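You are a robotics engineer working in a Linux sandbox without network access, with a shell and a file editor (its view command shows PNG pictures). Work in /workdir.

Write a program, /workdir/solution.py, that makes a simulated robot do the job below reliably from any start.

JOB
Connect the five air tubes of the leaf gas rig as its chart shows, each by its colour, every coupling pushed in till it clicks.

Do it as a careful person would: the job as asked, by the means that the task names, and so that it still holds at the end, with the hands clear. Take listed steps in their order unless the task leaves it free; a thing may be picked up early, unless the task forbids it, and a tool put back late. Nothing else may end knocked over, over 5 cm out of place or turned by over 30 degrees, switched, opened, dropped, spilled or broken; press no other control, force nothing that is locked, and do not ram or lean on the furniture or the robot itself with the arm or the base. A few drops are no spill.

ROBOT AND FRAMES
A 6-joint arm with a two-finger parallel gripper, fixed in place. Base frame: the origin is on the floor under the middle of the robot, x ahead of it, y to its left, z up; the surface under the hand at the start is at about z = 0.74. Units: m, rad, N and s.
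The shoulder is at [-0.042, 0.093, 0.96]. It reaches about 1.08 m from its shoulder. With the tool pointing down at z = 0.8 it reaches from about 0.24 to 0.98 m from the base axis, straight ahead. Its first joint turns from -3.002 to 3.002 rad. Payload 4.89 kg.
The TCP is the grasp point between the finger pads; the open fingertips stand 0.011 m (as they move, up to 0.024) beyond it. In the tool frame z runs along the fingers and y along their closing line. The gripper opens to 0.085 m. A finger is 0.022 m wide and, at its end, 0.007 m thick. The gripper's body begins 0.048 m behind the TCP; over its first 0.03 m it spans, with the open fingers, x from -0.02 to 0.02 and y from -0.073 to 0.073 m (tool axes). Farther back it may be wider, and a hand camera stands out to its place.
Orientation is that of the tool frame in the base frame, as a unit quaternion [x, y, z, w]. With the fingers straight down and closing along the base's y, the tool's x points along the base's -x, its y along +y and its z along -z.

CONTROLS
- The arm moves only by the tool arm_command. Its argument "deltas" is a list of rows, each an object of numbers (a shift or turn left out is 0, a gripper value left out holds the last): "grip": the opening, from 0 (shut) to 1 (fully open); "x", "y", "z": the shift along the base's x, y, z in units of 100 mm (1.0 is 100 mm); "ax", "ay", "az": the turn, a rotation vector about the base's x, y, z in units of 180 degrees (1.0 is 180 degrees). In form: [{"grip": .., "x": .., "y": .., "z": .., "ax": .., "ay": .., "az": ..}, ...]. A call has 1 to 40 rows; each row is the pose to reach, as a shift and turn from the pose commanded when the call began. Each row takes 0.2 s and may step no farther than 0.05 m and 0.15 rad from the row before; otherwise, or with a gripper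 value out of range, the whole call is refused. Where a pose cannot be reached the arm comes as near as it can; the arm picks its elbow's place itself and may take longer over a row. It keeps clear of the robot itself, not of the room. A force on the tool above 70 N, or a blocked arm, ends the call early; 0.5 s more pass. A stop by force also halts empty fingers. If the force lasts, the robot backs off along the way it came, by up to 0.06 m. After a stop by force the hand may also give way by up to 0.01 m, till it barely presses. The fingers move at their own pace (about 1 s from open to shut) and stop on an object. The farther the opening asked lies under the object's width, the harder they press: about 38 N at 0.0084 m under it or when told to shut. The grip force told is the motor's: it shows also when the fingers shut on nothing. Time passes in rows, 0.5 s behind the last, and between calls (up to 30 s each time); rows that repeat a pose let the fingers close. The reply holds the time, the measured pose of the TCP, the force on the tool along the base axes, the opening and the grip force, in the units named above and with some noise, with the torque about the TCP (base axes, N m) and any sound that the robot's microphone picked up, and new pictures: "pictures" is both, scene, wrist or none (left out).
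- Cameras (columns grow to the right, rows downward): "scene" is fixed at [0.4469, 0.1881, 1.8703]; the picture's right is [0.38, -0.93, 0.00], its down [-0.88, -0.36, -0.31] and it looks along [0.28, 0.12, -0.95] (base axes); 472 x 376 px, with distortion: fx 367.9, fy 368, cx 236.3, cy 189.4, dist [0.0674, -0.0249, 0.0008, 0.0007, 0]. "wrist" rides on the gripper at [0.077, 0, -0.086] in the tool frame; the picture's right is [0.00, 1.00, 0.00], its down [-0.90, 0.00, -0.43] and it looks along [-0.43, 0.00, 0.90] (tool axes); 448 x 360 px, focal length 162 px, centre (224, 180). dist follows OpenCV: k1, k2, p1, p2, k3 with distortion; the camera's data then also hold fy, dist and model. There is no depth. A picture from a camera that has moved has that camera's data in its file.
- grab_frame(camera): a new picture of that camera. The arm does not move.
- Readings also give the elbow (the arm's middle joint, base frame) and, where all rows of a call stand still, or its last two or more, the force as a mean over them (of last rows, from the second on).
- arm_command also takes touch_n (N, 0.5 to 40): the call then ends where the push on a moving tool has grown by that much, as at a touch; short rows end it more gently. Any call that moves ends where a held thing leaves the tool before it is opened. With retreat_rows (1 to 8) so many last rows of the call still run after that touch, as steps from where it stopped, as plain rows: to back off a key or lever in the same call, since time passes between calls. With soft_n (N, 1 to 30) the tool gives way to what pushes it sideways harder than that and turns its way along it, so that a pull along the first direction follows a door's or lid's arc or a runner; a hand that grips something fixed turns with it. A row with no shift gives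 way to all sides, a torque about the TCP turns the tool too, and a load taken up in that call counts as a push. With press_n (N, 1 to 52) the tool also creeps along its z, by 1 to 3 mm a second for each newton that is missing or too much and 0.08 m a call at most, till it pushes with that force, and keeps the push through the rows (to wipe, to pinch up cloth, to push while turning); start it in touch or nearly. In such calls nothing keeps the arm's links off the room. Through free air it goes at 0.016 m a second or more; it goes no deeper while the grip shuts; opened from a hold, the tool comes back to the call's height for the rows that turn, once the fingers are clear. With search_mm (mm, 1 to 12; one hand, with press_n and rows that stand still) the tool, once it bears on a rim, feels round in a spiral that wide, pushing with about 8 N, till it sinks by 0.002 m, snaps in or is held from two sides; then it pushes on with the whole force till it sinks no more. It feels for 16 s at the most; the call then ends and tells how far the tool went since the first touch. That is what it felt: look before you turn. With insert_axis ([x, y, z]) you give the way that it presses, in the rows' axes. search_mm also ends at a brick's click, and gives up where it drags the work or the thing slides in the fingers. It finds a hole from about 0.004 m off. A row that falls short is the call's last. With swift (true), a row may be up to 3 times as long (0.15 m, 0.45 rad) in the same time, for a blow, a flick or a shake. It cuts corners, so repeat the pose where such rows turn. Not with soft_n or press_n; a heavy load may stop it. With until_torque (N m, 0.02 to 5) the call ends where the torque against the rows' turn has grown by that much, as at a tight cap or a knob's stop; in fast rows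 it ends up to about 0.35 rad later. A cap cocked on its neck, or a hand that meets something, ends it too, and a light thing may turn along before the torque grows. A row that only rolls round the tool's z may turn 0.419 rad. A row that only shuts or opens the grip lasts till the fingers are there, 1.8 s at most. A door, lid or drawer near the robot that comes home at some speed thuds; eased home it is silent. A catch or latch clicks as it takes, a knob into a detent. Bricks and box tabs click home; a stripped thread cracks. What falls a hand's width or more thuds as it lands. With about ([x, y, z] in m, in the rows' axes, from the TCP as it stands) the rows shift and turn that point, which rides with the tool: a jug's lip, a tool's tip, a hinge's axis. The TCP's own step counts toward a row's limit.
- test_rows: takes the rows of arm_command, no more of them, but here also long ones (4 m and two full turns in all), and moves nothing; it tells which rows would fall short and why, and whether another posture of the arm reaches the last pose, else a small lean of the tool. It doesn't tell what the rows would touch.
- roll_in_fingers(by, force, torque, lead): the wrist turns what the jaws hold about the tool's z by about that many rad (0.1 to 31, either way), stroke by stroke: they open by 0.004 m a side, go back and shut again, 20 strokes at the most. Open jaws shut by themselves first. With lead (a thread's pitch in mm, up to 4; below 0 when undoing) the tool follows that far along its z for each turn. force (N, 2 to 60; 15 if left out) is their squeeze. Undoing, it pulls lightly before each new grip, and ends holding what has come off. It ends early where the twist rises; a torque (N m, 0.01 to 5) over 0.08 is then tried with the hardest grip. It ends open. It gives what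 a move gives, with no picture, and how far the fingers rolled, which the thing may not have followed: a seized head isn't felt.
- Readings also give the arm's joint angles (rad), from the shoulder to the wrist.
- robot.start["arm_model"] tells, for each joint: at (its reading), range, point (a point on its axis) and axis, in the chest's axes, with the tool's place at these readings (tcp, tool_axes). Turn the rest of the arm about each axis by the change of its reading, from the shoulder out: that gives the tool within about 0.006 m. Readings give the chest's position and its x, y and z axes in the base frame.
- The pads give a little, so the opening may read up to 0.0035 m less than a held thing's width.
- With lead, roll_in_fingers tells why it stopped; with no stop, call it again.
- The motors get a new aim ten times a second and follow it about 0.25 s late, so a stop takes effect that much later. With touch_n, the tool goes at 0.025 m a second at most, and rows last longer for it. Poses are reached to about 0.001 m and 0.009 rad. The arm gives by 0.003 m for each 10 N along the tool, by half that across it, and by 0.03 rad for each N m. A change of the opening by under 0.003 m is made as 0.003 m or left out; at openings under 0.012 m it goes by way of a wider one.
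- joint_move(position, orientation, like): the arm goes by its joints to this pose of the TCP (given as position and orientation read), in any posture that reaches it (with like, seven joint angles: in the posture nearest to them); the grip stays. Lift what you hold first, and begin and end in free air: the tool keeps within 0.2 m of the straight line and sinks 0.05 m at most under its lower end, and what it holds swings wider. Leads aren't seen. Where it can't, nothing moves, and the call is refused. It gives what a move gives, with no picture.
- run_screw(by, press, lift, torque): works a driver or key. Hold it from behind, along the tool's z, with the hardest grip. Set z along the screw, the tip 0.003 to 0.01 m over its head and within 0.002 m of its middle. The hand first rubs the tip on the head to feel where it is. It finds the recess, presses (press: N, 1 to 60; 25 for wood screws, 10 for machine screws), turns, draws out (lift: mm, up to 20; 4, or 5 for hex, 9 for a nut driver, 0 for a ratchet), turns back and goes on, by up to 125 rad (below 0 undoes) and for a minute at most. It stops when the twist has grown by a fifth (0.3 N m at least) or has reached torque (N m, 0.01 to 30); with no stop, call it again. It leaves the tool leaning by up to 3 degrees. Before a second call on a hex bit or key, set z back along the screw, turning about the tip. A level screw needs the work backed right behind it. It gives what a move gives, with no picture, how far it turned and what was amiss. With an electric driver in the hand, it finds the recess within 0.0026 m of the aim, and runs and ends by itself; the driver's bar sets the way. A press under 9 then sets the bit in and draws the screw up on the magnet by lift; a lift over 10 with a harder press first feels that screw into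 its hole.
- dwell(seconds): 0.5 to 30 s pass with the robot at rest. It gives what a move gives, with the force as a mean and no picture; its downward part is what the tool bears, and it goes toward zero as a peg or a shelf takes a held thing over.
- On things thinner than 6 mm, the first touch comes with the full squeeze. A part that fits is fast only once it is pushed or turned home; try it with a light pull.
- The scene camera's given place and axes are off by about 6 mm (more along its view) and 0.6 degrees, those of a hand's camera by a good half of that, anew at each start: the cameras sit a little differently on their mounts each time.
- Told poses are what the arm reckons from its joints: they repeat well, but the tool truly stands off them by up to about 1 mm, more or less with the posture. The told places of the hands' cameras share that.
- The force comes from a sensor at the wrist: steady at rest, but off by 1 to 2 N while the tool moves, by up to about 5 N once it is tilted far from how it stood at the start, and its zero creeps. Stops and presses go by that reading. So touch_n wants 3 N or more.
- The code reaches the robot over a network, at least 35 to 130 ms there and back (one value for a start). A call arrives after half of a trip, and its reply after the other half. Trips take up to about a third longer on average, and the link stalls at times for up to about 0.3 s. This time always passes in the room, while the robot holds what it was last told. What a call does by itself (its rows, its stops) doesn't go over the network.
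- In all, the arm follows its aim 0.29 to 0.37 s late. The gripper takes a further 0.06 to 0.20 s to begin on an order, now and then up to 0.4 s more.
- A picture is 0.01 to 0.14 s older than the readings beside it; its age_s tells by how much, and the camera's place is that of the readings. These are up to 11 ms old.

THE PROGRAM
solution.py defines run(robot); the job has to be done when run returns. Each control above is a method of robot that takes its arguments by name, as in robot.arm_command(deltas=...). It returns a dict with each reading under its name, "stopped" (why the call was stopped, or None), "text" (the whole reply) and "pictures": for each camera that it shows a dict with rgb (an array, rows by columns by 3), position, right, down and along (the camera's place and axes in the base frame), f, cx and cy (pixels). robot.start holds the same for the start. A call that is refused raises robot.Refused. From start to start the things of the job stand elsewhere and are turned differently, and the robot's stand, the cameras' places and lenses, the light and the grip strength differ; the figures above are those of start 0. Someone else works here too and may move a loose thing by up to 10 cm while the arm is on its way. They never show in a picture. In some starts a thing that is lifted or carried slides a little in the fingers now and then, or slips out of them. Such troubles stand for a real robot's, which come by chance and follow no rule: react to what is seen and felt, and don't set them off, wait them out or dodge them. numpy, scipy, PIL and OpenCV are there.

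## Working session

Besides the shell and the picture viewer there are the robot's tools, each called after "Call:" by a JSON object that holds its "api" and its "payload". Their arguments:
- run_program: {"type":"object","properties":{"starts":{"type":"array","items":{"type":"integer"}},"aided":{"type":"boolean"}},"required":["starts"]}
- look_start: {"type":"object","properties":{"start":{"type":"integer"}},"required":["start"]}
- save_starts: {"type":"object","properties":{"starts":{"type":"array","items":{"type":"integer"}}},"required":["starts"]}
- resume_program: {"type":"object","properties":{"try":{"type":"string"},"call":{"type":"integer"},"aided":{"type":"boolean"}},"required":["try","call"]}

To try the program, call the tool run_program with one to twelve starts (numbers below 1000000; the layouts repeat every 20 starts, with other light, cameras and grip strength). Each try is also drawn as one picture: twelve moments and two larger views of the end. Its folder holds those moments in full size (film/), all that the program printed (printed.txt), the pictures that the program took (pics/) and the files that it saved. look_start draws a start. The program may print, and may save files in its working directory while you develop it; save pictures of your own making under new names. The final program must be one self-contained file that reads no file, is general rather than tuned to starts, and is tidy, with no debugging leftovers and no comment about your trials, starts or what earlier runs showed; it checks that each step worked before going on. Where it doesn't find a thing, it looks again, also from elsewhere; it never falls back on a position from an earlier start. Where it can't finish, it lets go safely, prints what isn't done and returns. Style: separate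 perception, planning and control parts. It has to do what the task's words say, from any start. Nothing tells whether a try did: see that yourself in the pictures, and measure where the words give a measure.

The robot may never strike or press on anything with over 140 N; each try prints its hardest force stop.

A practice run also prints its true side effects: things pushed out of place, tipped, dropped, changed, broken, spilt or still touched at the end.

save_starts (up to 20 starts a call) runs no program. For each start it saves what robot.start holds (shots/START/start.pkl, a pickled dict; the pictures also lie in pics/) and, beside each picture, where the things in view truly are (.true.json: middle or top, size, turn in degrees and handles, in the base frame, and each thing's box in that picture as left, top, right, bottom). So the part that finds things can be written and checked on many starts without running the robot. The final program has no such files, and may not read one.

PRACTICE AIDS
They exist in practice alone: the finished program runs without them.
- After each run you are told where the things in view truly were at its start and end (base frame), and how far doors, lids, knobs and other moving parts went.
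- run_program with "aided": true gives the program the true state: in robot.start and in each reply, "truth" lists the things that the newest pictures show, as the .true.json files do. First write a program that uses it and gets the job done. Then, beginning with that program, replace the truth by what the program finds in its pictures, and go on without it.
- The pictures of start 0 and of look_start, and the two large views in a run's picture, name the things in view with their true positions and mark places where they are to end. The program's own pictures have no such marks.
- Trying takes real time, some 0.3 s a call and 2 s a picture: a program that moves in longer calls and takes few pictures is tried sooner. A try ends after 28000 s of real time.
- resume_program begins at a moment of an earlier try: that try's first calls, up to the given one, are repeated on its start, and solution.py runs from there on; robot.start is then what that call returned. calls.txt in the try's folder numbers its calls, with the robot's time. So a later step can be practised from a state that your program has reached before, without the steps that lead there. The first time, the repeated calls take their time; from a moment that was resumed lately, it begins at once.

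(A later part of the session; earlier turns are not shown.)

View /workdir/v/a.png

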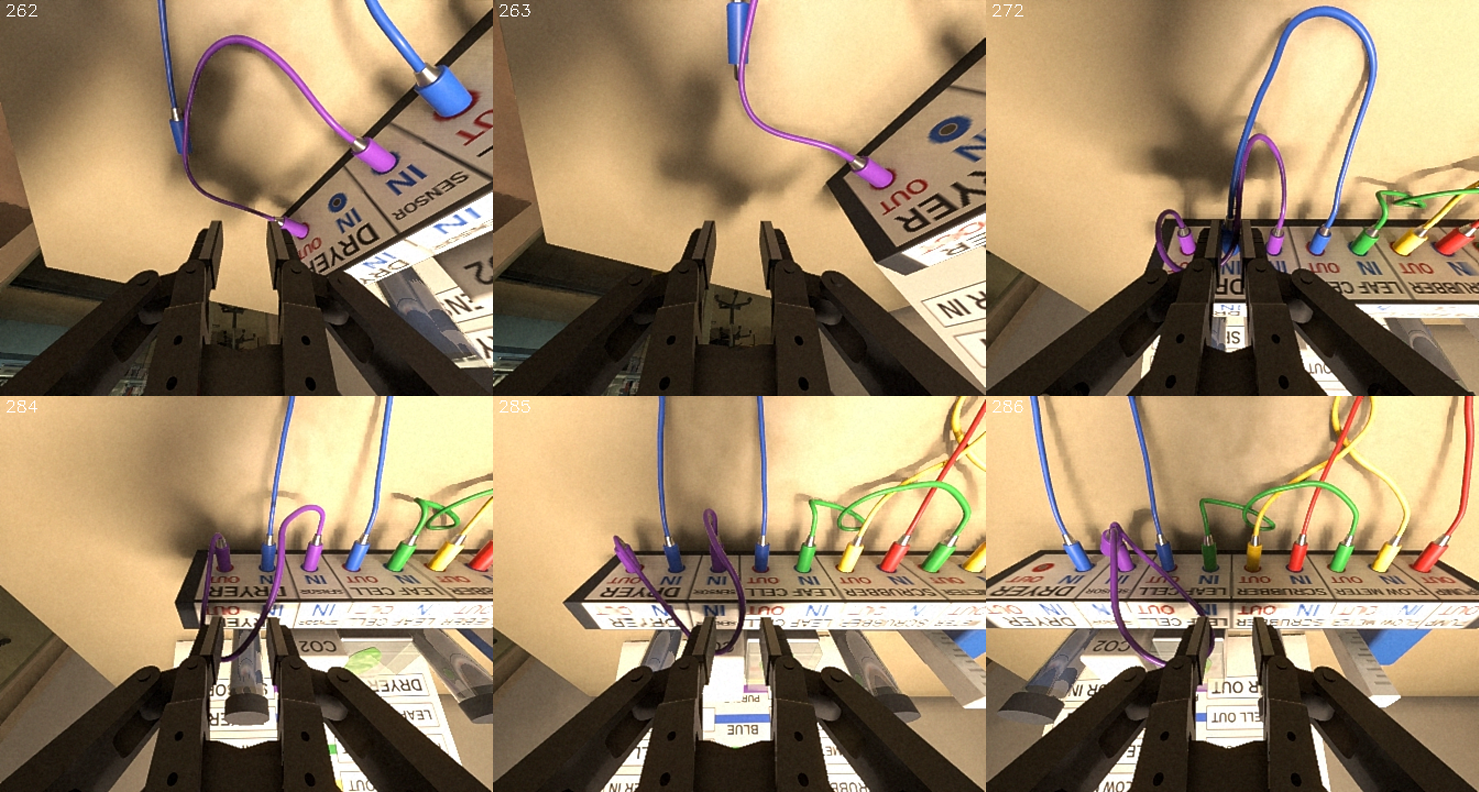

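```bash
cd /workdir && wc -l src/*.py dev/*.py && cat src/00_head.py src/10_panel.py
```

```text
   142 src/00_head.py
   136 src/10_panel.py
   232 src/20_tubes.py
    63 src/30_kin.py
   256 src/40_plan.py
    97 src/50_hand.py
   152 src/55_eye.py
   237 src/60_job.py
    30 dev/base0.py
    27 dev/collect.py
    18 dev/ds.py
    32 dev/e1.py
     9 dev/ed.py
     7 dev/ends.py
    15 dev/lands.py
    29 dev/layouts.py
    19 dev/lib.py
    57 dev/m1.py
    29 dev/mkexp.py
    14 dev/mont.py
    45 dev/p1.py
     8 dev/pics.py
    30 dev/rec.py
     5 dev/seq.py
    51 dev/story.py
    13 dev/t1.py
    15 dev/t2.py
    35 dev/t3.py
    17 dev/t4.py
    17 dev/t5.py
    16 dev/t6.py
    16 dev/t7.py
    14 dev/t8.py
     5 dev/tx.py
  1888 total
"""Connect the five air tubes of the leaf gas rig.

Perception finds the port panel, calibrates the wrist camera on its rings and measures
the couplings and tubes.  Planning chooses views and grasps that the arm can reach and
that keep clear of the rig.  Control picks each coupling up and pushes it in till it clicks.

Places are in the rig's frame unless named otherwise: its origin is on the table under the
middle of the panel's face, x points into the panel, y to the left and z up.
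"""
from dataclasses import dataclass, replace
from itertools import chain, combinations, islice, product

import cv2
import numpy as np
from scipy import ndimage
from scipy.optimize import least_squares
from scipy.spatial.transform import Rotation

# The rig: its ports from left to right, and what its chart says.
PORTS = ("PUMP OUT", "FLOW METER IN", "FLOW METER OUT", "SCRUBBER IN", "SCRUBBER OUT",
         "LEAF CELL IN", "LEAF CELL OUT", "SENSOR IN", "DRYER IN", "DRYER OUT")
CHART = {"red": ("PUMP OUT", "SCRUBBER IN"),
         "yellow": ("SCRUBBER OUT", "FLOW METER IN"),
         "green": ("FLOW METER OUT", "LEAF CELL IN"),
         "blue": ("LEAF CELL OUT", "DRYER IN"),
         "purple": ("DRYER OUT", "SENSOR IN")}
COLOURS = tuple(CHART)
PORTS_OF = {colour: sorted(PORTS.index(name) for name in ends) for colour, ends in CHART.items()}
RED_RING = np.array([name.endswith("OUT") for name in PORTS])

TABLE_Z = 0.74
PORT_PITCH = 0.042
PORT_HEIGHT = 0.040
RING_RADIUS = 0.009
PORT_PLACES = np.array([[0.0, (4.5 - k) * PORT_PITCH, PORT_HEIGHT] for k in range(len(PORTS))])
# Boxes (lower and upper corner) round the panel, the low devices and the columns behind it.
RIG_BOXES = np.array([[[0.0, -0.224, 0.0], [0.032, 0.224, 0.090]],
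                      [[0.032, -0.224, 0.0], [0.135, 0.224, 0.075]],
                      [[0.050, -0.190, 0.0], [0.125, 0.190, 0.145]]])
# More that the hand keeps off: the rig's feet, and wherever the chart may stand.
NEAR_BOXES = np.array([[[0.095, -0.250, 0.0], [0.120, 0.250, 0.008]],
                       [[0.160, -0.270, 0.0], [0.450, 0.270, 0.300]]])

# A coupling: steel nozzle, coloured sleeve, steel ferrule.
SLEEVE_RADIUS = 0.0065
SLEEVE_LENGTH = 0.025
NOZZLE_LENGTH = 0.0095
FERRULE_LENGTH = 0.009
STEEL_RADIUS = 0.0045
TUBE_RADIUS = 0.002
MOST_GAP = 0.002  # between the panel and the sleeve of a coupling that has clicked

# The hand, in the tool's frame.
MAX_OPENING = 0.085
OPEN = 0.03
FINGER_REACH = 0.024
FINGER_HALF_WIDTH = 0.011
CAMERA_IN_TOOL = np.array([0.077, 0.0, -0.086])
FINGER_ROW = 193  # the fingers show in the wrist camera's picture from this row on

UP = np.array([0.0, 0.0, 1.0])


def turn_about(axis, angle):
    return Rotation.from_rotvec(np.asarray(axis, float) * angle).as_matrix()


def level(heading):
    """The level unit vector with this heading."""
    return np.array([np.cos(heading), np.sin(heading), 0.0])


def left_of(heading):
    return level(heading + np.pi / 2)


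def wrap(angle):
    return (angle + np.pi) % (2 * np.pi) - np.pi


@dataclass(frozen=True)
class Frame:
    """An upright frame, given in the robot's base frame."""
    origin: np.ndarray
    yaw: float

    @property
    def axes(self):
        return turn_about(UP, self.yaw)

    def to_base(self, points):
        return points @ self.axes.T + self.origin

    def from_base(self, points):
        return (points - self.origin) @ self.axes


BASE = Frame(np.zeros(3), 0.0)


@dataclass(frozen=True)
class Pose:
    """A pose of the hand: where its shut fingertips are, and how it is turned.

    The fingers close across the heading, with the camera behind them.  Tilt swings the
    fingertips forward from straight down, and roll swings them to the left.
    """
    tip: np.ndarray
    heading: float = 0.0
    tilt: float = 0.0
    roll: float = 0.0

    @property
    def axes(self):
        turn = Rotation.from_euler("ZXY", [self.heading, self.roll, -self.tilt])
        return turn.as_matrix() @ np.diag([-1.0, 1.0, -1.0])

    @property
    def tcp(self):
        return self.tip - FINGER_REACH * self.axes[:, 2]

    @property
    def camera(self):
        return self.tcp + self.axes @ CAMERA_IN_TOOL

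    def shifted(self, shift):
        return replace(self, tip=self.tip + shift)

    def at_height(self, height):
        return replace(self, tip=np.array([self.tip[0], self.tip[1], height]))

    def towards(self, other, part):
        mine = np.r_[self.tip, self.heading, self.tilt, self.roll]
        mixed = mine + part * (np.r_[other.tip, other.heading, other.tilt, other.roll] - mine)
        return Pose(mixed[:3], *mixed[3:])

    @staticmethod
    def of_tool(tcp, axes):
        heading, roll, pitch = Rotation.from_matrix(axes @ np.diag([-1.0, 1.0, -1.0])).as_euler("ZXY")
        return Pose(tcp + FINGER_REACH * axes[:, 2], heading, -pitch, roll)


# ======================================================================================
# Perception: cameras and the panel
# ======================================================================================

class View:
    """A picture with its camera, placed in a frame.

    The mount is the camera's shift and turn from its told place, in its own axes.
    """

    def __init__(self, picture, frame=BASE, mount=np.zeros(6)):
        self.rgb = np.ascontiguousarray(picture["rgb"])
        told = np.array([picture["right"], picture["down"], picture["along"]], float).T
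        self.position = frame.from_base(np.asarray(picture["position"]) + told @ mount[:3])
        self.axes = frame.axes.T @ told @ turn_about(mount[3:], 1.0)
        self.focal = np.array([picture["f"], picture.get("fy", picture["f"])])
        self.centre = np.array([picture["cx"], picture["cy"]]) - 0.5
        self.distortion = picture.get("dist")

    def project(self, points):
        local = (points - self.position) @ self.axes
        flat = local[..., :2] / np.maximum(local[..., 2:], 1e-3)
        if self.distortion is not None:
            k1, k2, p1, p2, k3 = (list(self.distortion) + [0.0])[:5]
            x, y = np.moveaxis(np.clip(flat, -1.2, 1.2), -1, 0)
            r2 = x * x + y * y
            gain = 1 + r2 * (k1 + r2 * (k2 + r2 * k3))
            flat = np.stack([x * gain + 2 * p1 * x * y + p2 * (r2 + 2 * x * x),
                             y * gain + p1 * (r2 + 2 * y * y) + 2 * p2 * x * y], -1)
        return np.where(local[..., 2:] > 1e-3, flat * self.focal + self.centre, -1e4)

    def sample(self, image, points):
        """The image's values where the points are seen; zero outside it."""
        pixels = self.project(points).astype(np.float32).reshape(-1, 2)
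        rows = np.resize(pixels, (len(pixels) // 512 + 1, 512, 2))
        values = cv2.remap(image, rows, None, cv2.INTER_LINEAR).reshape((-1,) + image.shape[2:])
        return values[:len(pixels)].reshape(points.shape[:-1] + image.shape[2:])

    def sees(self, points, border=1):
        """Whether a wrist picture shows the points, hidden by neither the fingers nor the rig."""
        pixels = self.project(points)
        seen = ((pixels > border) & (pixels < np.array([self.rgb.shape[1] - 1, FINGER_ROW]) - border)).all(-1)
        way = points - self.position + 1e-9
        for low, high in RIG_BOXES:
            a, b = (low - self.position) / way, (high - self.position) / way
            enters, leaves = np.minimum(a, b).max(-1), np.maximum(a, b).min(-1)
            seen = seen & ~((enters < leaves) & (enters < 1) & (leaves > 0))
        return seen


def grid(xs, ys, zs):
    """All points with these coordinates; axes of length one are dropped."""
    return np.squeeze(np.stack(np.meshgrid(xs, ys, zs, indexing="ij"), -1))


def red_minus_blue(rgb):
    """Near +1 on small red marks and near -1 on small blue ones."""
    log = np.log(cv2.GaussianBlur(rgb.astype(np.float32), (0, 0), 0.6) + 20)

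    def stands_out(channel, full):
        ground = cv2.medianBlur(np.clip(channel * 100 + 128, 0, 255).astype(np.uint8), 21)
        return np.clip((channel - (ground.astype(np.float32) - 128) / 100) / full, 0, 1)

    return stands_out(log[..., 0] - log[..., 1], 0.25) - stands_out(log[..., 2] - log[..., 0], 0.35)


def spot_panel(picture, near=None):
    """Look for the row of red and blue rings.  Gives a score up to 1 and the rig's rough frame."""
    step, margin = 0.005, 40
    middle, span = (np.zeros(3), 1.2) if near is None else (near.origin, 0.35)
    xs, ys = (np.arange(c - span, c + span, step) for c in middle[:2])
    view = View(picture)
    marks = view.sample(red_minus_blue(view.rgb), grid(xs, ys, TABLE_Z + PORT_HEIGHT))
    marks = cv2.GaussianBlur(marks, (0, 0), 0.8) / 0.4
    votes = {red: np.pad(np.where(m > 0, np.tanh(m), m), margin)
             for red, m in ((True, marks), (False, -marks))}
    yaws = np.radians(np.arange(0, 360, 1.5))
    if near is not None:
        yaws = near.yaw + np.radians(np.arange(-15, 15, 0.5))
    best = (-np.inf, None)
    for yaw in yaws:
        sums = {True: 0.0, False: 0.0}
        cells = np.round(PORT_PLACES @ turn_about(UP, yaw).T / step).astype(int) + margin
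        for (i, j, _), red in zip(cells, RED_RING):
            sums[red] = sums[red] + votes[red][i:i + len(xs), j:j + len(ys)]
        score = (np.minimum(sums[True], sums[False]) + (sums[True] + sums[False]) / 4) / 7.5
        i, j = np.unravel_index(score.argmax(), score.shape)
        if score[i, j] > best[0]:
            best = (score[i, j], Frame(np.array([xs[i], ys[j], TABLE_Z]), wrap(yaw)))
    return best


def find_rings(view, slack):
    """Pixels of the ring centres, by port number, up to slack from where the view expects them."""
    step, half = 0.0005, 23
    radius = np.hypot(*np.mgrid[-half:half + 1, -half:half + 1]) * step
    template = np.clip((radius - RING_RADIUS) / 0.002 + 0.5, 0, 1).astype(np.float32)
    reach = int(slack / step) + 8
    offsets = np.arange(-half - reach, half + reach + 1) * step
    grey = view.rgb.astype(np.float32) @ np.float32([0.3, 0.6, 0.1])
    patches = [view.sample(grey, grid(0.0, y + offsets, z + offsets)) for _, y, z in PORT_PLACES]
    matches = np.array([cv2.matchTemplate(p, template, cv2.TM_CCOEFF_NORMED) for p in patches])
    together = (np.clip(matches, 0, 1) ** 4).sum(0)[7:-7, 7:-7]
    ci, cj = np.unravel_index(together.argmax(), together.shape)
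    found = {}
    for port, match in enumerate(matches):
        window = match[ci + 1:ci + 14, cj + 1:cj + 14]
        i, j = np.add(np.unravel_index(window.argmax(), window.shape), (ci + 1, cj + 1))
        if match[i, j] < 0.8 or match[i, j] < match[i - 1:i + 2, j - 1:j + 2].max():
            continue
        fine = [(a - c) / (2 * (a - 2 * b + c) - 1e-9)
                for a, b, c in (match[i - 1:i + 2, j], match[i, j - 1:j + 2])]
        offset = (np.array([i, j]) + fine - reach) * step
        found[port] = view.project(PORT_PLACES[port] + np.r_[0.0, offset])
    return found


def fit_panel(sightings, rig, mount):
    """Fit the rig's frame and the wrist camera's mount to rings seen in several pictures.

    Gives the frame, the mount and the median misfit in pixels.
    """
    def misfit(x):
        frame = Frame(x[:3], x[3])
        return np.concatenate([
            (View(picture, frame, x[4:]).project(PORT_PLACES[list(rings)]) - list(rings.values())).ravel()
            for picture, rings in sightings])

    def cost(x):
        priors = np.r_[(x[2] - TABLE_Z) / 0.003, x[4:7] / 0.004, x[7:] / 0.007]
        return np.r_[misfit(x) / 0.25, priors]

    x = least_squares(cost, np.r_[rig.origin, rig.yaw, mount], loss="soft_l1", x_scale=0.01).x
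    return Frame(x[:3], x[3]), x[4:], np.median(np.abs(misfit(x)))
```

```bash
cd /workdir && cat src/20_tubes.py src/30_kin.py
```

```text
# ======================================================================================
# Perception: tubes and couplings
# ======================================================================================

# Each tube's colour, less grey, when the table's colour is taken for grey.
TINTS = np.float32([[0.79, -0.41, -0.38], [0.38, 0.26, -0.64], [-0.38, 0.43, -0.05],
                    [-0.55, -0.24, 0.79], [-0.10, -0.39, 0.49]])
# How much of each tint steel, white or shade may show without being that colour.
FALSE_TINT = np.float32([0.18, 0.24, 0.20, 0.38, 0.20])


@dataclass(frozen=True)
class Coupling:
    """The middle of a coupling's sleeve, and the way that its nozzle points."""
    colour: str
    centre: np.ndarray
    heading: float = 0.0
    pitch: float = 0.0

    @property
    def axes(self):
        """Columns: along the nozzle, to its left, and upward."""
        return Rotation.from_euler("ZY", [self.heading, -self.pitch]).as_matrix()

    @property
    def axis(self):
        return self.axes[:, 0]

    def reversed(self):
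        return replace(self, heading=wrap(self.heading + np.pi), pitch=-self.pitch)


def seated_coupling(colour, port):
    return Coupling(colour, PORT_PLACES[port] - [SLEEVE_LENGTH / 2, 0, 0])


def gap_to_panel(coupling):
    return -coupling.centre[0] - SLEEVE_LENGTH / 2


def table_colour(view):
    """The table's usual colour in front of the panel."""
    colours = view.sample(view.rgb, grid(np.arange(-0.2, -0.02, 0.005), np.arange(-0.2, 0.2, 0.005), 0.0))
    colours = colours[colours.min(-1) > 20].astype(np.float32)
    return np.median(colours / colours.mean(-1, keepdims=True), axis=0)


def tint_of(rgb, ground):
    ratio = rgb / ground * ground.mean(-1, keepdims=True)
    brightness = ratio.mean(-1, keepdims=True)
    return (ratio - brightness) / (brightness + 4)


def paled_yellow(rgb, table):
    """Near 1 where a bright yellow shows as lemon, with its red no stronger than its green."""
    def lemon(red, green, blue):
        return (green - blue - 1.5 * np.abs(red - green)) / (green + 4)

    excess = lemon(*np.moveaxis(rgb, -1, 0)) - max(lemon(*(200 * table)), 0)
    return np.clip((excess - 0.08) / 0.2, 0, 1) * np.clip((rgb[..., 1] - 180) / 30, 0, 1)


class Sight(View):
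    """A wrist picture sorted into the table and the five colours.

    By colour, solid is near 1 on the sleeves, and trace is so on the thin tubes as well.
    """

    def __init__(self, picture, rig, mount, table):
        super().__init__(picture, rig, mount)
        rgb = cv2.GaussianBlur(self.rgb.astype(np.float32), (0, 0), 0.6)
        red, green, blue = np.moveaxis(rgb, -1, 0)
        paled = paled_yellow(rgb, table)
        red[...] = np.where(red > 248, np.maximum(red, 1.75 * green - 0.75 * blue), red)  # red is burnt out first
        self.table = np.float32((np.linalg.norm(tint_of(rgb, table), axis=-1) < 0.13) & (rgb.mean(-1) > 25)
                                & (paled < 0.2))
        tint = tint_of(rgb, cv2.GaussianBlur(rgb * self.table[..., None], (0, 0), 8) + table)
        strengths = np.linalg.norm(TINTS, axis=1)
        along = tint @ (TINTS.T / strengths)
        fits = along >= np.maximum(along.max(-1), 0.9 * np.linalg.norm(tint, axis=-1))[..., None]
        self.solid, self.trace = {}, {}
        for k, colour in enumerate(COLOURS):
            share = along[..., k] / strengths[k] * fits[..., k]
            if colour == "yellow":  # it pales in bright light, and the table yellows in shade
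                share = np.maximum(share * np.interp(green, [70, 170, 215, 245], [0.7, 1.0, 1.35, 2.0]), paled)
                share = share.astype(np.float32)
            self.solid[colour] = np.clip((share - FALSE_TINT[k]) / 0.45, 0, 1)
            ridge = cv2.morphologyEx(share, cv2.MORPH_TOPHAT, np.ones((9, 9))) / 0.25 - 0.4
            peak = cv2.dilate(share, np.ones((5, 5))) + 1e-6
            core = np.clip(4 * share / peak - 2, 0, 1)
            self.trace[colour] = np.clip(np.maximum(ridge, self.solid[colour]), 0, 1) * core

    def outline(self, coupling, span=(-SLEEVE_LENGTH / 2, SLEEVE_LENGTH / 2), radius=SLEEVE_RADIUS):
        """The outline of a coupling's sleeve, or of another cylinder on its axis."""
        angles = np.linspace(0, 2 * np.pi, 20, endpoint=False)
        rims = [np.c_[along + 0 * angles, radius * np.cos(angles), radius * np.sin(angles)] for along in span]
        corners = self.project(coupling.centre + np.concatenate(rims) @ coupling.axes.T)
        return corners[cv2.convexHull(corners.astype(np.float32), returnPoints=False)[:, 0]]

    def patch(self, coupling):
        """The pixels in and round a sleeve, its colour there, and how far nothing else covers them."""
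        outline, size = self.outline(coupling), (self.rgb.shape[1], FINGER_ROW)
        low = np.clip(outline.min(0) - 5, 0, size).astype(int)
        high = np.clip(outline.max(0) + 6, low, np.minimum(low + 100, size)).astype(int)
        pixels = np.mgrid[low[0]:high[0], low[1]:high[1]].reshape(2, -1).T
        pixels = pixels[outside_by(outline, pixels) < 4]
        at = pixels[:, 1], pixels[:, 0]
        others = np.max([self.solid[colour] for colour in COLOURS if colour != coupling.colour], axis=0)
        free = 1 - cv2.dilate(others, np.ones((3, 3)))[at]
        towards = (self.position - coupling.centre) / np.linalg.norm(self.position - coupling.centre)
        for end in (-1, 1):
            if end * towards @ coupling.axis > 0.1:
                steel = self.outline(coupling, end * (SLEEVE_LENGTH / 2 + np.array([0, FERRULE_LENGTH])), STEEL_RADIUS)
                free *= outside_by(steel, pixels) > 2
        return pixels, self.solid[coupling.colour][at], free

    def trace_without(self, coupling):
        """The traces, with this coupling rubbed out."""
        keep = np.ones(self.rgb.shape[:2], np.float32)
        cv2.fillConvexPoly(keep, np.round(self.outline(coupling, (-0.018, 0.018))).astype(np.int32), 0)
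        return {**self.trace, coupling.colour: self.trace[coupling.colour] * cv2.erode(keep, np.ones((7, 7)))}


def outside_by(outline, pixels):
    """How far the pixels lie outside a convex outline; below zero inside."""
    edges = np.roll(outline, -1, axis=0) - outline
    normals = edges[:, ::-1] * [1, -1] / (np.linalg.norm(edges, axis=1, keepdims=True) + 1e-9)
    return (pixels @ normals.T - (normals * outline).sum(1)).max(1)


def agreed(sights, images, points, least_seen=1):
    """The least value that the points have in the images of the sights that see them."""
    seen = np.array([sight.sees(points) for sight in sights])
    values = np.array([sight.sample(image, points) for sight, image in zip(sights, images)])
    return np.where(seen, values, 1).min(0) * (seen.sum(0) >= least_seen)


def tube_at(sights, colour, points):
    return agreed(sights, [sight.trace[colour] for sight in sights], points)


def fit_sleeve(sights, guess, spread):
    """Fit a sleeve's outline to the sights, about a guess that is good to within the spread.

    The spread is along, across and above the guess, in heading and in pitch.  Gives the
    coupling and the share of its outline that the pictures do not bear out.
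    """
    units = np.array([0.001, 0.001, 0.001, 0.08, 0.08, 0.001, 1.0])

    def posed(x):
        x = x * units
        return Coupling(guess.colour, guess.centre + guess.axes @ x[:3], guess.heading + x[3], guess.pitch + x[4])

    def drawn(x):
        """The sleeve's cover of each pixel; the last two unknowns allow for colour that bleeds."""
        coupling, half = posed(x), (SLEEVE_LENGTH + x[5] * units[5]) / 2
        outside = [outside_by(sight.outline(coupling, (-half, half)), some) for sight, some in zip(sights, pixels)]
        return 0.5 - 0.5 * np.tanh((np.concatenate(outside) - x[6]) / 0.9)

    def cost(x):
        return np.r_[(drawn(x) - paint) * weight, 0.5 * x * units / np.r_[spread, 0.001, 0.5]]

    x = np.zeros(7)
    for _ in range(2):
        pixels, paint, weight = zip(*(sight.patch(posed(x)) for sight in sights))
        paint, weight = np.concatenate(paint), np.concatenate(weight)
        x = least_squares(cost, x, loss="soft_l1", f_scale=0.4, max_nfev=15, ftol=1e-3).x
    x[5:] = np.clip(x[5:], [-2, -0.3], [2, 1.5])
    wrong = np.maximum(np.abs(drawn(x) - paint) - 0.3, 0) / 0.7
    return posed(x), (wrong @ weight + 1) / (drawn(x) @ weight + 1)


def tube_behind(sights, coupling):
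    """How surely a tube of the coupling's colour leaves its back end."""
    back, across, up = np.moveaxis(grid(np.arange(0.023, 0.040, 0.002), np.linspace(-0.2, 0.2, 11),
                                        np.linspace(-0.21, 0.21, 7)), -1, 0)
    points = coupling.centre + np.stack([-back, back * across, back * up], -1) @ coupling.axes.T
    return tube_at(sights, coupling.colour, points).mean(0).max()


def find_couplings(sights, colour, low, high):
    """The couplings of a colour between two corners, the clearest first.

    With one sight they are taken to lie flat; with more, their heights are measured.
    """
    step, stereo = 0.002, len(sights) > 1
    heights = np.arange(SLEEVE_RADIUS, 0.055, 0.004) if stereo else SLEEVE_RADIUS
    points = grid(np.arange(low[0], high[0], step), np.arange(low[1], high[1], step), heights)
    points = points.reshape(points.shape[:2] + (-1, 3))
    paint = agreed(sights, [sight.solid[colour] for sight in sights], points, 1 + stereo)
    bulk = ndimage.gaussian_filter(paint, (2, 2, 0))
    peaks = np.argwhere((bulk > 0.5) & (bulk == ndimage.maximum_filter(bulk, (9, 9, 7))))
    spread = [0.01, 0.01, 0.01, 1.0, 0.2] if stereo else [0.01, 0.01, 0.0002, 1.0, 0.02]
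    found = []
    for i, j, k in sorted(peaks, key=lambda peak: -bulk[tuple(peak)])[:6]:
        near = np.s_[max(i - 7, 0):i + 8, max(j - 7, 0):j + 8, k]
        offsets = (points[near] - points[i, j, k])[..., :2].reshape(-1, 2)
        longest = np.linalg.eigh(offsets.T * (paint[near] * bulk[near]).ravel() @ offsets)[1][:, 1]
        guess = Coupling(colour, points[i, j, k], np.arctan2(longest[1], longest[0]))
        seeing = [sight for sight in sights if sight.sees(guess.centre)]
        if not seeing:
            continue
        coupling, misfit = fit_sleeve(seeing, guess, spread)
        coupling = max(coupling.reversed(), coupling, key=lambda c: tube_behind(seeing, c))
        if misfit < 0.25 and all(np.linalg.norm(coupling.centre - c.centre) > 0.012 for _, c in found):
            found.append((misfit, coupling))
    return [coupling for _, coupling in sorted(found, key=lambda pair: pair[0])]


def coupling_in_port(sights, colour, port):
    """The coupling of this colour as it sits in a port, or None."""
    seat = seated_coupling(colour, port)
    points = seat.centre + grid(np.linspace(-0.012, 0.008, 11), 0.0, 0.0)
    seeing = [sight for sight in sights if sight.sees(seat.centre, 10)]
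    cover = max((sight.sample(sight.solid[colour], points).mean() for sight in seeing), default=0)
    note("cover", port=port, cover=cover, n=len(seeing))
    if cover < 0.35:
        return None
    return fit_sleeve(seeing, seat, [0.01, 0.001, 0.001, 0.05, 0.05])[0]


def tube_runs(sights, colour, low, high):
    """Points where a tube runs straight along the table, each with its heading."""
    step = 0.001
    points = grid(np.arange(low[0], high[0], step), np.arange(low[1], high[1], step), TUBE_RADIUS + 0.001)
    trace = ndimage.gaussian_filter(tube_at(sights, colour, points), 1.0)
    xx, xy, yy = (ndimage.gaussian_filter(trace, 3.0, order) for order in ((2, 0), (1, 1), (0, 2)))
    ridge = np.hypot(xx - yy, 2 * xy)
    peaks = (ridge == ndimage.maximum_filter(ridge * (trace > 0.3), 5)) & (ridge > 0.012) & (xx + yy < -0.6 * ridge)
    return list(zip(points[peaks], 0.5 * np.arctan2(2 * xy, xx - yy)[peaks]))


# ======================================================================================
# Planning
# ======================================================================================

class Arm:
    """The arm's kinematics, to tell which poses it reaches in the posture that it starts in."""

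    def __init__(self, start):
        model = start["arm_model"]
        used = [i for i, (low, high) in enumerate(model["range"]) if high > low]
        chest, chest_axes = np.array(start["chest position"]), np.array(start["chest axes"]).T
        self.rest = np.array(model["at"])[used]
        self.limits = np.array(model["range"])[used]
        self.points = np.array(model["point"])[used] @ chest_axes.T + chest
        axes = np.array(model["axis"])[used] @ chest_axes.T
        self.joint_axes = axes / np.linalg.norm(axes, axis=1, keepdims=True)
        self.crosses = np.array([np.cross(np.eye(3), axis) for axis in self.joint_axes])
        self.tcp = np.array(start["position"])
        self.tool_axes = Rotation.from_quat(start["orientation"]).as_matrix()
        self.rest_heading = Pose.of_tool(self.tcp, self.tool_axes).heading

    def bearing(self, point):
        """The first joint's angle that brings the upright hand over a point of the base frame."""
        aside = (self.tcp - self.points[0]) @ self.joint_axes[1]
        way = (point - self.points[0])[:2]
        return np.arctan2(way[1], way[0]) - np.arcsin(aside / max(np.linalg.norm(way), 0.2))

    def last_joint(self, pose, frame):
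        """About where the last joint stands, without folding its angle into one turn."""
        swing = self.bearing(frame.to_base(pose.tip)) - self.bearing(self.tcp)
        return self.rest[-1] + swing - (pose.heading + frame.yaw - self.rest_heading)

    def unwound(self, pose, frame):
        """The same pose, with the heading taken in the turn that the last joint can reach."""
        angle = self.last_joint(pose, frame)
        return replace(pose, heading=pose.heading + angle - wrap(angle))

    def forward(self, joints):
        turn, shift, points, axes = np.eye(3), np.zeros(3), [], []
        for angle, point, axis, cross in zip(joints - self.rest, self.points, self.joint_axes, self.crosses):
            points.append(turn @ point + shift)
            axes.append(turn @ axis)
            turn = turn @ (np.eye(3) + np.sin(angle) * cross + (1 - np.cos(angle)) * cross @ cross)
            shift = points[-1] - turn @ point
        tcp, axes = turn @ self.tcp + shift, np.array(axes)
        return tcp, turn @ self.tool_axes, np.c_[np.cross(axes, tcp - points), axes].T

    def reaches(self, pose, frame, least_elbow=0.30):
        target, target_axes = frame.to_base(pose.tcp), frame.axes @ pose.axes
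        joints = self.rest.copy()
        joints[0] += self.bearing(target) - self.bearing(self.tcp)
        joints[-1] = self.last_joint(pose, frame)
        for _ in range(25):
            tcp, axes, jacobian = self.forward(joints)
            error = np.r_[target - tcp, Rotation.from_matrix(target_axes @ axes.T).as_rotvec()]
            if np.abs(error).max() < 5e-4:
                inside = (joints > self.limits[:, 0] + 0.06) & (joints < self.limits[:, 1] - 0.06)
                return bool(inside.all() and least_elbow < joints[2] < 2.6)
            step = np.linalg.solve(jacobian.T @ jacobian + 1e-4 * np.eye(6), jacobian.T @ error)
            joints += step * min(1.0, 0.5 / np.abs(step).max())
        return False
```

```bash
cd /workdir && cat src/40_plan.py src/50_hand.py
```

```text
def hand_points(opening):
    """Points on the hand's outside, from its fingertips along the tool's axes."""
    half = opening / 2
    # Each part's half thickness, the reach of its sides, and its span behind the fingertips.
    parts = [(FINGER_HALF_WIDTH, half + 0.008, 0.0, 0.02), (FINGER_HALF_WIDTH, half + 0.013, 0.02, 0.038),
             (0.014, half + 0.034, 0.038, 0.06), (0.02, 0.068, 0.06, 0.105), (0.04, 0.06, 0.105, 0.2)]
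    boxes = [[[-x, -y, -far], [x, y, -near]] for x, y, near, far in parts]
    boxes.append(CAMERA_IN_TOOL - [0, 0, FINGER_REACH] + np.array([[-0.04, -0.03, -0.03], [0.02, 0.03, 0.005]]))
    return np.concatenate([grid(*(np.linspace(a, b, n) for a, b, n in zip(*box, (3, 7, 4)))).reshape(-1, 3)
                           for box in boxes])


@dataclass(frozen=True)
class Grasp:
    """Where to shut the fingers, and on what: a coupling, or with none the tube itself."""
    pose: Pose
    opening: float
    cost: float
    coupling: Coupling = None

    @property
    def can_plug(self):
        """Whether the hand stays clear of the panel when it pushes this coupling in."""
        return (self.coupling is not None and abs(wrap(self.pose.heading - self.coupling.heading)) < 0.1
                and self.pose.tilt - self.coupling.pitch > np.radians(11))

    def pose_for(self, place):
        """The hand's pose that brings the held coupling to another place."""
        offset = (self.pose.tip - self.coupling.centre) @ self.coupling.axes
        return Pose(place.centre + place.axes @ offset, place.heading,
                    self.pose.tilt - self.coupling.pitch + place.pitch)

    def coupling_at(self, pose):
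        """Where the held coupling is when the hand has this pose."""
        offset = (self.coupling.centre - self.pose.tip) @ self.pose.axes
        return Coupling(self.coupling.colour, pose.tip + pose.axes @ offset, pose.heading,
                        self.coupling.pitch + pose.tilt - self.pose.tilt)


class Planner:
    """Chooses views, grasps and ways for one arm at one rig.  Seated maps ports to colours."""

    def __init__(self, arm, rig, start_picture, seated):
        self.arm, self.rig, self.start_picture, self.seated = arm, rig, start_picture, seated
        self.failed_grasps = []

    def ports_taken(self, colour):
        return [port for port in PORTS_OF[colour] if port in self.seated]

    def clearance(self, pose, opening):
        """How far the hand is from the rig and from the couplings in it."""
        points = pose.tip + hand_points(opening) @ pose.axes.T
        plugs = [PORT_PLACES[port] + [[-0.036, -0.007, -0.007], [0, 0.007, 0.007]] for port in self.seated]
        boxes = np.array([*RIG_BOXES, *NEAR_BOXES, *plugs])[:, None]
        return np.maximum(boxes[..., 0, :] - points, points - boxes[..., 1, :]).max(-1).min()

    def allows(self, pose, opening, margin):
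        return self.clearance(pose, opening) > margin and self.arm.reaches(pose, self.rig)

    def unwound(self, pose):
        return self.arm.unwound(pose, self.rig)

    def inward(self, point):
        """The level direction from a point towards the robot."""
        way = (self.rig.from_base(self.arm.points[0]) - point) * [1, 1, 0]
        return way / np.linalg.norm(way)

    def within_reach(self, pose):
        """The pose, drawn towards the robot as far as the arm needs."""
        for distance in np.arange(0, 0.3, 0.02):
            nearer = pose.shifted(distance * self.inward(pose.tip))
            if self.arm.reaches(nearer, self.rig):
                return nearer
        return pose

    def way(self, start, end, opening, least_height=0.06):
        """Waypoints from one pose to another that pass over the tubes, clear of the rig and within reach."""
        margin = min(0.008, self.clearance(start, opening) - 0.002, self.clearance(end, opening) - 0.002)
        clear = []
        for retreat, height in product((0, 0.05, 0.11), np.arange(least_height, 0.36, 0.03)):
            over = [self.within_reach(pose.at_height(max(height, pose.tip[2])).shifted(retreat * self.inward(pose.tip)))
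                    for pose in (start, end)]
            between = [a.towards(b, part) for a, b, count in ((start, over[0], 5), (*over, 24), (over[1], end, 5))
                       for part in np.arange(1, count + 1) / count]
            way = [pose for pose, at in zip(over, (start, end)) if np.linalg.norm(pose.tip - at.tip) > 0.002] + [end]
            if all(self.clearance(pose, opening) > margin for pose in between):
                if all(self.arm.reaches(pose, self.rig, least_elbow=0.2) for pose in between[6:-4:2]):
                    return way
                clear.append(way)
        return clear[0] if clear else way

    def view_from(self, pose):
        """The wrist camera as it would stand with the hand in this pose."""
        turn = self.rig.axes @ pose.axes @ self.arm.tool_axes.T
        axes = {name: turn @ self.start_picture[name] for name in ("right", "down", "along")}
        return View({**self.start_picture, **axes, "position": self.rig.to_base(pose.camera)}, self.rig)

    def view(self, target, offset, present_heading=0.0, border=25):
        """A pose that shows the target inside a border, with the camera as near as may be to an offset from it."""
        options = []
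        for rise, retreat, heading, tilt in product((0, 0.03, 0.06, 0.1, 0.15), (0, 0.04, 0.09, 0.16),
                                                    np.radians([0, -30, 30, -60, 60, -90, 90]),
                                                    np.radians([0, 15, 30])):
            camera = target + offset + rise * UP + retreat * self.inward(target)
            cost = rise + retreat + 0.02 * abs(heading - present_heading)
            options.append((cost, camera, Pose(np.zeros(3), heading, tilt)))
        for _, camera, turned in sorted(options, key=lambda option: option[0]):
            pose = turned.shifted(camera - turned.camera)
            if pose.tip[2] > 0.055 and self.view_from(pose).sees(target, border) and self.allows(pose, OPEN, 0.012):
                return pose
        return None

    def distrust(self, pose):
        """An added cost where grasps have failed before, most of all for the same tilt."""
        near = [failed.pose for failed in self.failed_grasps if np.linalg.norm(failed.pose.tip - pose.tip) < 0.012]
        return len(near) ** 2 * 0.8 + sum(abs(other.tilt - pose.tilt) < 0.06 for other in near)

    def coupling_grasps(self, coupling):
        """The ways to take a coupling that the arm and the rig allow."""
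        if coupling.centre[2] < SLEEVE_RADIUS + 0.002 and abs(coupling.pitch) < np.radians(5):
            coupling = Coupling(coupling.colour, np.r_[coupling.centre[:2], SLEEVE_RADIUS], coupling.heading)
        holds = [(coupling, tilt, cost) for tilt, cost in ((16, 0), (24, 0.3), (12, 0.3), (32, 1.0), (0, 4))]
        holds += [(coupling.reversed(), tilt, 4) for tilt in (0, 24)]
        for facing, lean, cost in holds:
            lean = np.radians(lean)
            tilt = lean + facing.pitch
            tip = facing.centre + facing.axes @ [-0.003, 0, FINGER_HALF_WIDTH * np.sin(lean) - 0.0055]
            tip[2] = max(tip[2], FINGER_HALF_WIDTH * abs(np.sin(tilt)) + 0.001)
            pose = self.unwound(Pose(tip, facing.heading, tilt))
            if tilt < np.radians(35) and self.arm.reaches(pose, self.rig):
                for opening, extra in ((0.030, 0), (0.022, 0.4)):
                    if self.clearance(pose, opening) > 0.003:
                        yield Grasp(pose, opening, cost + extra + self.distrust(pose), coupling)

    def best_grasp(self, sights, coupling):
        """The way to take a coupling that has the least tube in the fingers' way, or None."""
        traces = [sight.trace_without(coupling) for sight in sights]
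        grasps = []
        for grasp in self.coupling_grasps(coupling):
            points = finger_path(grasp)
            offsets = (points - coupling.centre) @ coupling.axes
            points = points[(np.hypot(offsets[:, 1], offsets[:, 2]) > SLEEVE_RADIUS + 0.001)]
            grasps.append(replace(grasp, cost=grasp.cost + clutter(sights, traces, points)))
        return min(grasps, key=lambda grasp: grasp.cost, default=None)

    def pinches(self, sight, coupling, avoid):
        """Ways to take a coupling's tube near it, but not near the couplings to avoid; the best first."""
        options = []
        for point, heading in tube_runs([sight], coupling.colour, coupling.centre - 0.17, coupling.centre + 0.17):
            if all(np.linalg.norm(point - other.centre) > 0.032 for other in [coupling, *avoid]):
                grasp = Grasp(Pose(np.r_[point[:2], 0.0005], heading), 0.022, 0.0)
                points = finger_path(grasp)
                points = points[np.abs((points - point) @ left_of(heading)) > 0.006]
                behind = np.linalg.norm(point - coupling.centre + 0.04 * coupling.axis)
                cost = clutter([sight], [sight.trace], points) + 30 * behind + 3 * self.distrust(grasp.pose)
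                options.append((cost, grasp))
        for cost, grasp in sorted(options, key=lambda option: option[0]):
            for tilt, half_turn in product(np.radians([0, 20]), (0, np.pi)):
                heading = wrap(2 * grasp.pose.heading) / 2 + half_turn
                pose = self.unwound(Pose(grasp.pose.tip + FINGER_HALF_WIDTH * np.sin(tilt) * UP, heading, tilt))
                if self.allows(pose, grasp.opening, 0.005):
                    yield Grasp(pose, grasp.opening, cost)
                    break

    def free_place(self, sight, grasp, coupling, anchor):
        """Where to move a grasp so that its coupling lies free on the table, or None.

        The anchor is the port that holds the tube's other end, if any does.
        """
        options = []
        for distance, way, turn in product((0.04, 0.07, 0.11, 0.16), np.radians(np.arange(0, 360, 30)),
                                           (0, np.clip(-wrap(coupling.heading), -0.8, 0.8))):
            end = replace(grasp.pose.shifted(distance * level(way)), heading=grasp.pose.heading + turn)
            centre = end.tip + turn_about(UP, turn) @ (coupling.centre - grasp.pose.tip)
            moved = Coupling(coupling.colour, np.r_[centre[:2], SLEEVE_RADIUS], coupling.heading + turn)
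            around = moved.centre + grid(*[np.linspace(-0.03, 0.03, 13)] * 2, -0.003).reshape(-1, 3)
            free = sight.sample(np.maximum(sight.table, sight.trace[coupling.colour]), around) * sight.sees(around)
            cost = 8 * distance + 0.5 * abs(turn) + 12 * np.mean(1 - free)
            if grasp.coupling is None:  # a tube is better pulled than pushed
                cost += 25 * max((end.tip - grasp.pose.tip) @ (coupling.centre - grasp.pose.tip), 0) / 0.1
            if anchor is not None:
                cost += 40 * max(np.linalg.norm(moved.centre - PORT_PLACES[anchor]) - 0.16, 0)
            options.append((cost, end, moved))
        for _, end, moved in sorted(options, key=lambda option: option[0]):
            hold = self.unwound(Pose(moved.centre, moved.heading, np.radians(16)))
            slid = [grasp.pose.towards(end, part).shifted(0.01 * UP) for part in np.linspace(0.2, 1, 5)]
            if (self.clearance(hold, OPEN) > 0.02 and self.arm.reaches(hold, self.rig, least_elbow=0.6)
                    and all(self.allows(pose, grasp.opening, 0.003) for pose in slid)):
                return end
        return None

    def laying(self, coupling, other, loose):
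        """For a tube's first end: the cost, the port, and how far aside to let the tube down.

        The tube springs back to a U, so its other end comes to lie on the side where it lay
        before, unless it is let down on the opposite side and so trails under the held end.
        """
        side = 1 if other is None else np.sign((other.centre - coupling.centre) @ left_of(coupling.heading))
        options = []
        for port, (aside, lands, cost) in product(PORTS_OF[coupling.colour], (
                (0.0, (-0.05, 0.07), 0.0), (0.03, (-0.07, 0.095), 0.0), (0.06, (-0.08, 0.12), 0.1),
                (0.09, (-0.085, 0.14), 0.2), (0.12, (-0.10, 0.165), 0.4), (-0.09, (-0.125, -0.08), 2.5))):
            place = PORT_PLACES[port] * [1, 1, 0] + [lands[0], side * lands[1], 0]
            twisted = (port == PORTS_OF[coupling.colour][0]) == (side > 0)
            gaps = [abs(place[1] - PORT_PLACES[taken][1]) for taken in [port, *self.seated]]
            gaps += [np.linalg.norm(place - thing.centre) - 0.02 for thing in loose]
            crowding = 8 * np.exp(-(np.maximum(gaps, 0) / 0.032) ** 2).sum()
            options.append((cost + 4 * twisted + crowding, port, side * aside))
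        return min(options)

    def ends_to_try(self, couplings, loose):
        """A tube's loose couplings, the easiest first, each with its port and, for a first end, the way aside."""
        options = []
        for coupling in couplings:
            free = [port for port in PORTS_OF[coupling.colour] if port not in self.seated]
            cost, port, aside = 0.0, free[0], None
            if len(free) == 2:
                other = next((end for end in couplings if end is not coupling), None)
                around = [thing for colour, some in loose.items() if colour != coupling.colour for thing in some]
                cost, port, aside = self.laying(coupling, other, around)
            cost += min((grasp.cost for grasp in self.coupling_grasps(coupling)), default=10)
            options.append((cost, coupling, port, aside))
        return [option[1:] for option in sorted(options, key=lambda option: option[0])]

    def next_tube(self, colours, loose):
        """Which of these tubes to do next.

        A tube that is begun is finished.  Then comes one with a plugged port beside its own, before it
        is hemmed in from both sides; else the rightmost.  A loose tube in that one's way goes before it.
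        """
        def rank(colour):
            left, right = PORTS_OF[colour]
            hemmed = 0 < left and right < len(PORTS) - 1 and (left - 1 in self.seated or right + 1 in self.seated)
            return not self.ports_taken(colour), not hemmed, left if hemmed else -right

        first, *others = sorted(colours, key=rank)
        high, low = PORT_PLACES[PORTS_OF[first], 1]
        in_the_way = [colour for colour in others
                      if any(low - 0.05 < c.centre[1] < high + 0.03 and c.centre[0] < 0 for c in loose[colour])]
        return in_the_way[0] if in_the_way and not self.ports_taken(first) else first


def finger_path(grasp):
    """Points in the room that the fingers sweep as they come down and shut."""
    reach = grasp.opening / 2 + 0.008
    points = grid(np.arange(-0.012, 0.013, 0.002), np.arange(-reach, reach + 0.001, 0.002), np.arange(0, 0.05, 0.002))
    points = points.reshape(-1, 3) + [0, 0, 0.002 - FINGER_HALF_WIDTH * abs(np.sin(grasp.pose.tilt))]
    return grasp.pose.tip + points @ turn_about(UP, grasp.pose.heading).T


def clutter(sights, traces, points):
    """About how many centimetres of tube lie among points that are 2 mm apart."""
    found = [agreed(sights, [trace[colour] for trace in traces], points, min(2, len(sights))) for colour in COLOURS]
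    return np.clip(2 * np.max(found, axis=0) - 0.6, 0, 1).sum() / 25


# ======================================================================================
# Control
# ======================================================================================

class Hand:
    """Moves the hand along straight lines and keeps track of the pose that is commanded."""

    def __init__(self, robot, arm):
        self.robot, self.arm = robot, arm
        self.frame = BASE
        self.reply = robot.start
        self.pose = self.measured(self.arm.rest_heading)
        self.sounds = []

    def measured(self, near_heading=None):
        axes = self.frame.axes.T @ Rotation.from_quat(self.reply["orientation"]).as_matrix()
        pose = Pose.of_tool(self.frame.from_base(np.array(self.reply["position"])), axes)
        near = self.pose.heading if near_heading is None else near_heading
        return replace(pose, heading=near + wrap(pose.heading - near))

    def use_frame(self, frame):
        self.pose = replace(self.pose, tip=frame.from_base(self.frame.to_base(self.pose.tip)),
                            heading=self.pose.heading + self.frame.yaw - frame.yaw)
        self.frame = frame

    @property
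    def opening(self):
        return self.reply["grip_width"]

    @property
    def force(self):
        return np.array(self.reply.get("mean force") or self.reply["force"]) @ self.frame.axes

    def row(self, pose, opening):
        shift = self.frame.axes @ (pose.tcp - self.pose.tcp) * 10
        turn = self.frame.axes @ Rotation.from_matrix(pose.axes @ self.pose.axes.T).as_rotvec() / np.pi
        row = dict(zip(("x", "y", "z", "ax", "ay", "az"), np.r_[shift, turn].tolist()))
        if opening is not None:
            row["grip"] = opening / MAX_OPENING
        return row

    def line(self, start, end, speed):
        """One pose for each row from start to end, easing in and out."""
        turn = np.linalg.norm([end.heading - start.heading, end.tilt - start.tilt, end.roll - start.roll])
        length = np.linalg.norm(end.tip - start.tip) + FINGER_REACH * turn
        rows = max(length / (0.2 * speed), turn / 0.12)
        if rows <= 1:
            return [end]
        count = int(np.ceil(rows)) + 2
        pace = np.minimum(np.minimum(np.arange(1, count + 1), np.arange(count, 0, -1)), 3)
        return [start.towards(end, part) for part in np.cumsum(pace) / pace.sum()]

    def move(self, *waypoints, speed=0.2, opening=None, rest=0, pictures=None, **options):
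        """Go through the waypoints, then stand for some rows.  Tells whether nothing stopped it."""
        path = []
        for pose in waypoints:
            path += self.line(path[-1] if path else self.pose, pose, speed)
        path += [path[-1] if path else self.pose] * rest
        while path:
            count = 1
            while count < min(len(path), 40) and abs(path[count].heading - self.pose.heading) < 2.6:
                count += 1
            part, path = path[:count], path[count:]
            if pictures and not path:
                options["pictures"] = pictures
            self.reply = self.robot.arm_command(deltas=[self.row(p, opening) for p in part], **options)
            self.sounds.append(self.reply.get("heard") or "")
            if self.reply["stopped"] or "out of reach" in self.reply["text"]:
                self.pose = self.measured(self.pose.towards(part[-1], 0.5).heading)
                return False
            self.pose = part[-1]
        if rest and not options.keys() - {"pictures"} and np.linalg.norm(self.force) < 3:
            self.pose = self.pose.towards(self.measured(), 0.5)
        return True

    def withdraw(self):
        """Lower what is held till it touches, let go, and rise."""
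        self.pose = self.measured()
        if 0.001 < self.opening < 0.018:
            table = self.frame.from_base(TABLE_Z * UP)[2]
            self.move(self.pose.at_height(table + 0.005), speed=0.025, touch_n=4)
        self.move(opening=OPEN, rest=1)
        self.move(self.pose.shifted(0.1 * UP), speed=0.1)

    def has_heard(self, sound):
        """Whether the microphone has picked up this sound since it was last asked about."""
        heard = any(sound in some for some in self.sounds)
        self.sounds = [some.replace(sound, "") for some in self.sounds if some]
        return heard

    def picture(self, camera="wrist"):
        pictures = self.reply.get("pictures") or {}
        if camera not in pictures:
            pictures = self.robot.grab_frame(camera=camera)["pictures"]
        return pictures[camera]
```

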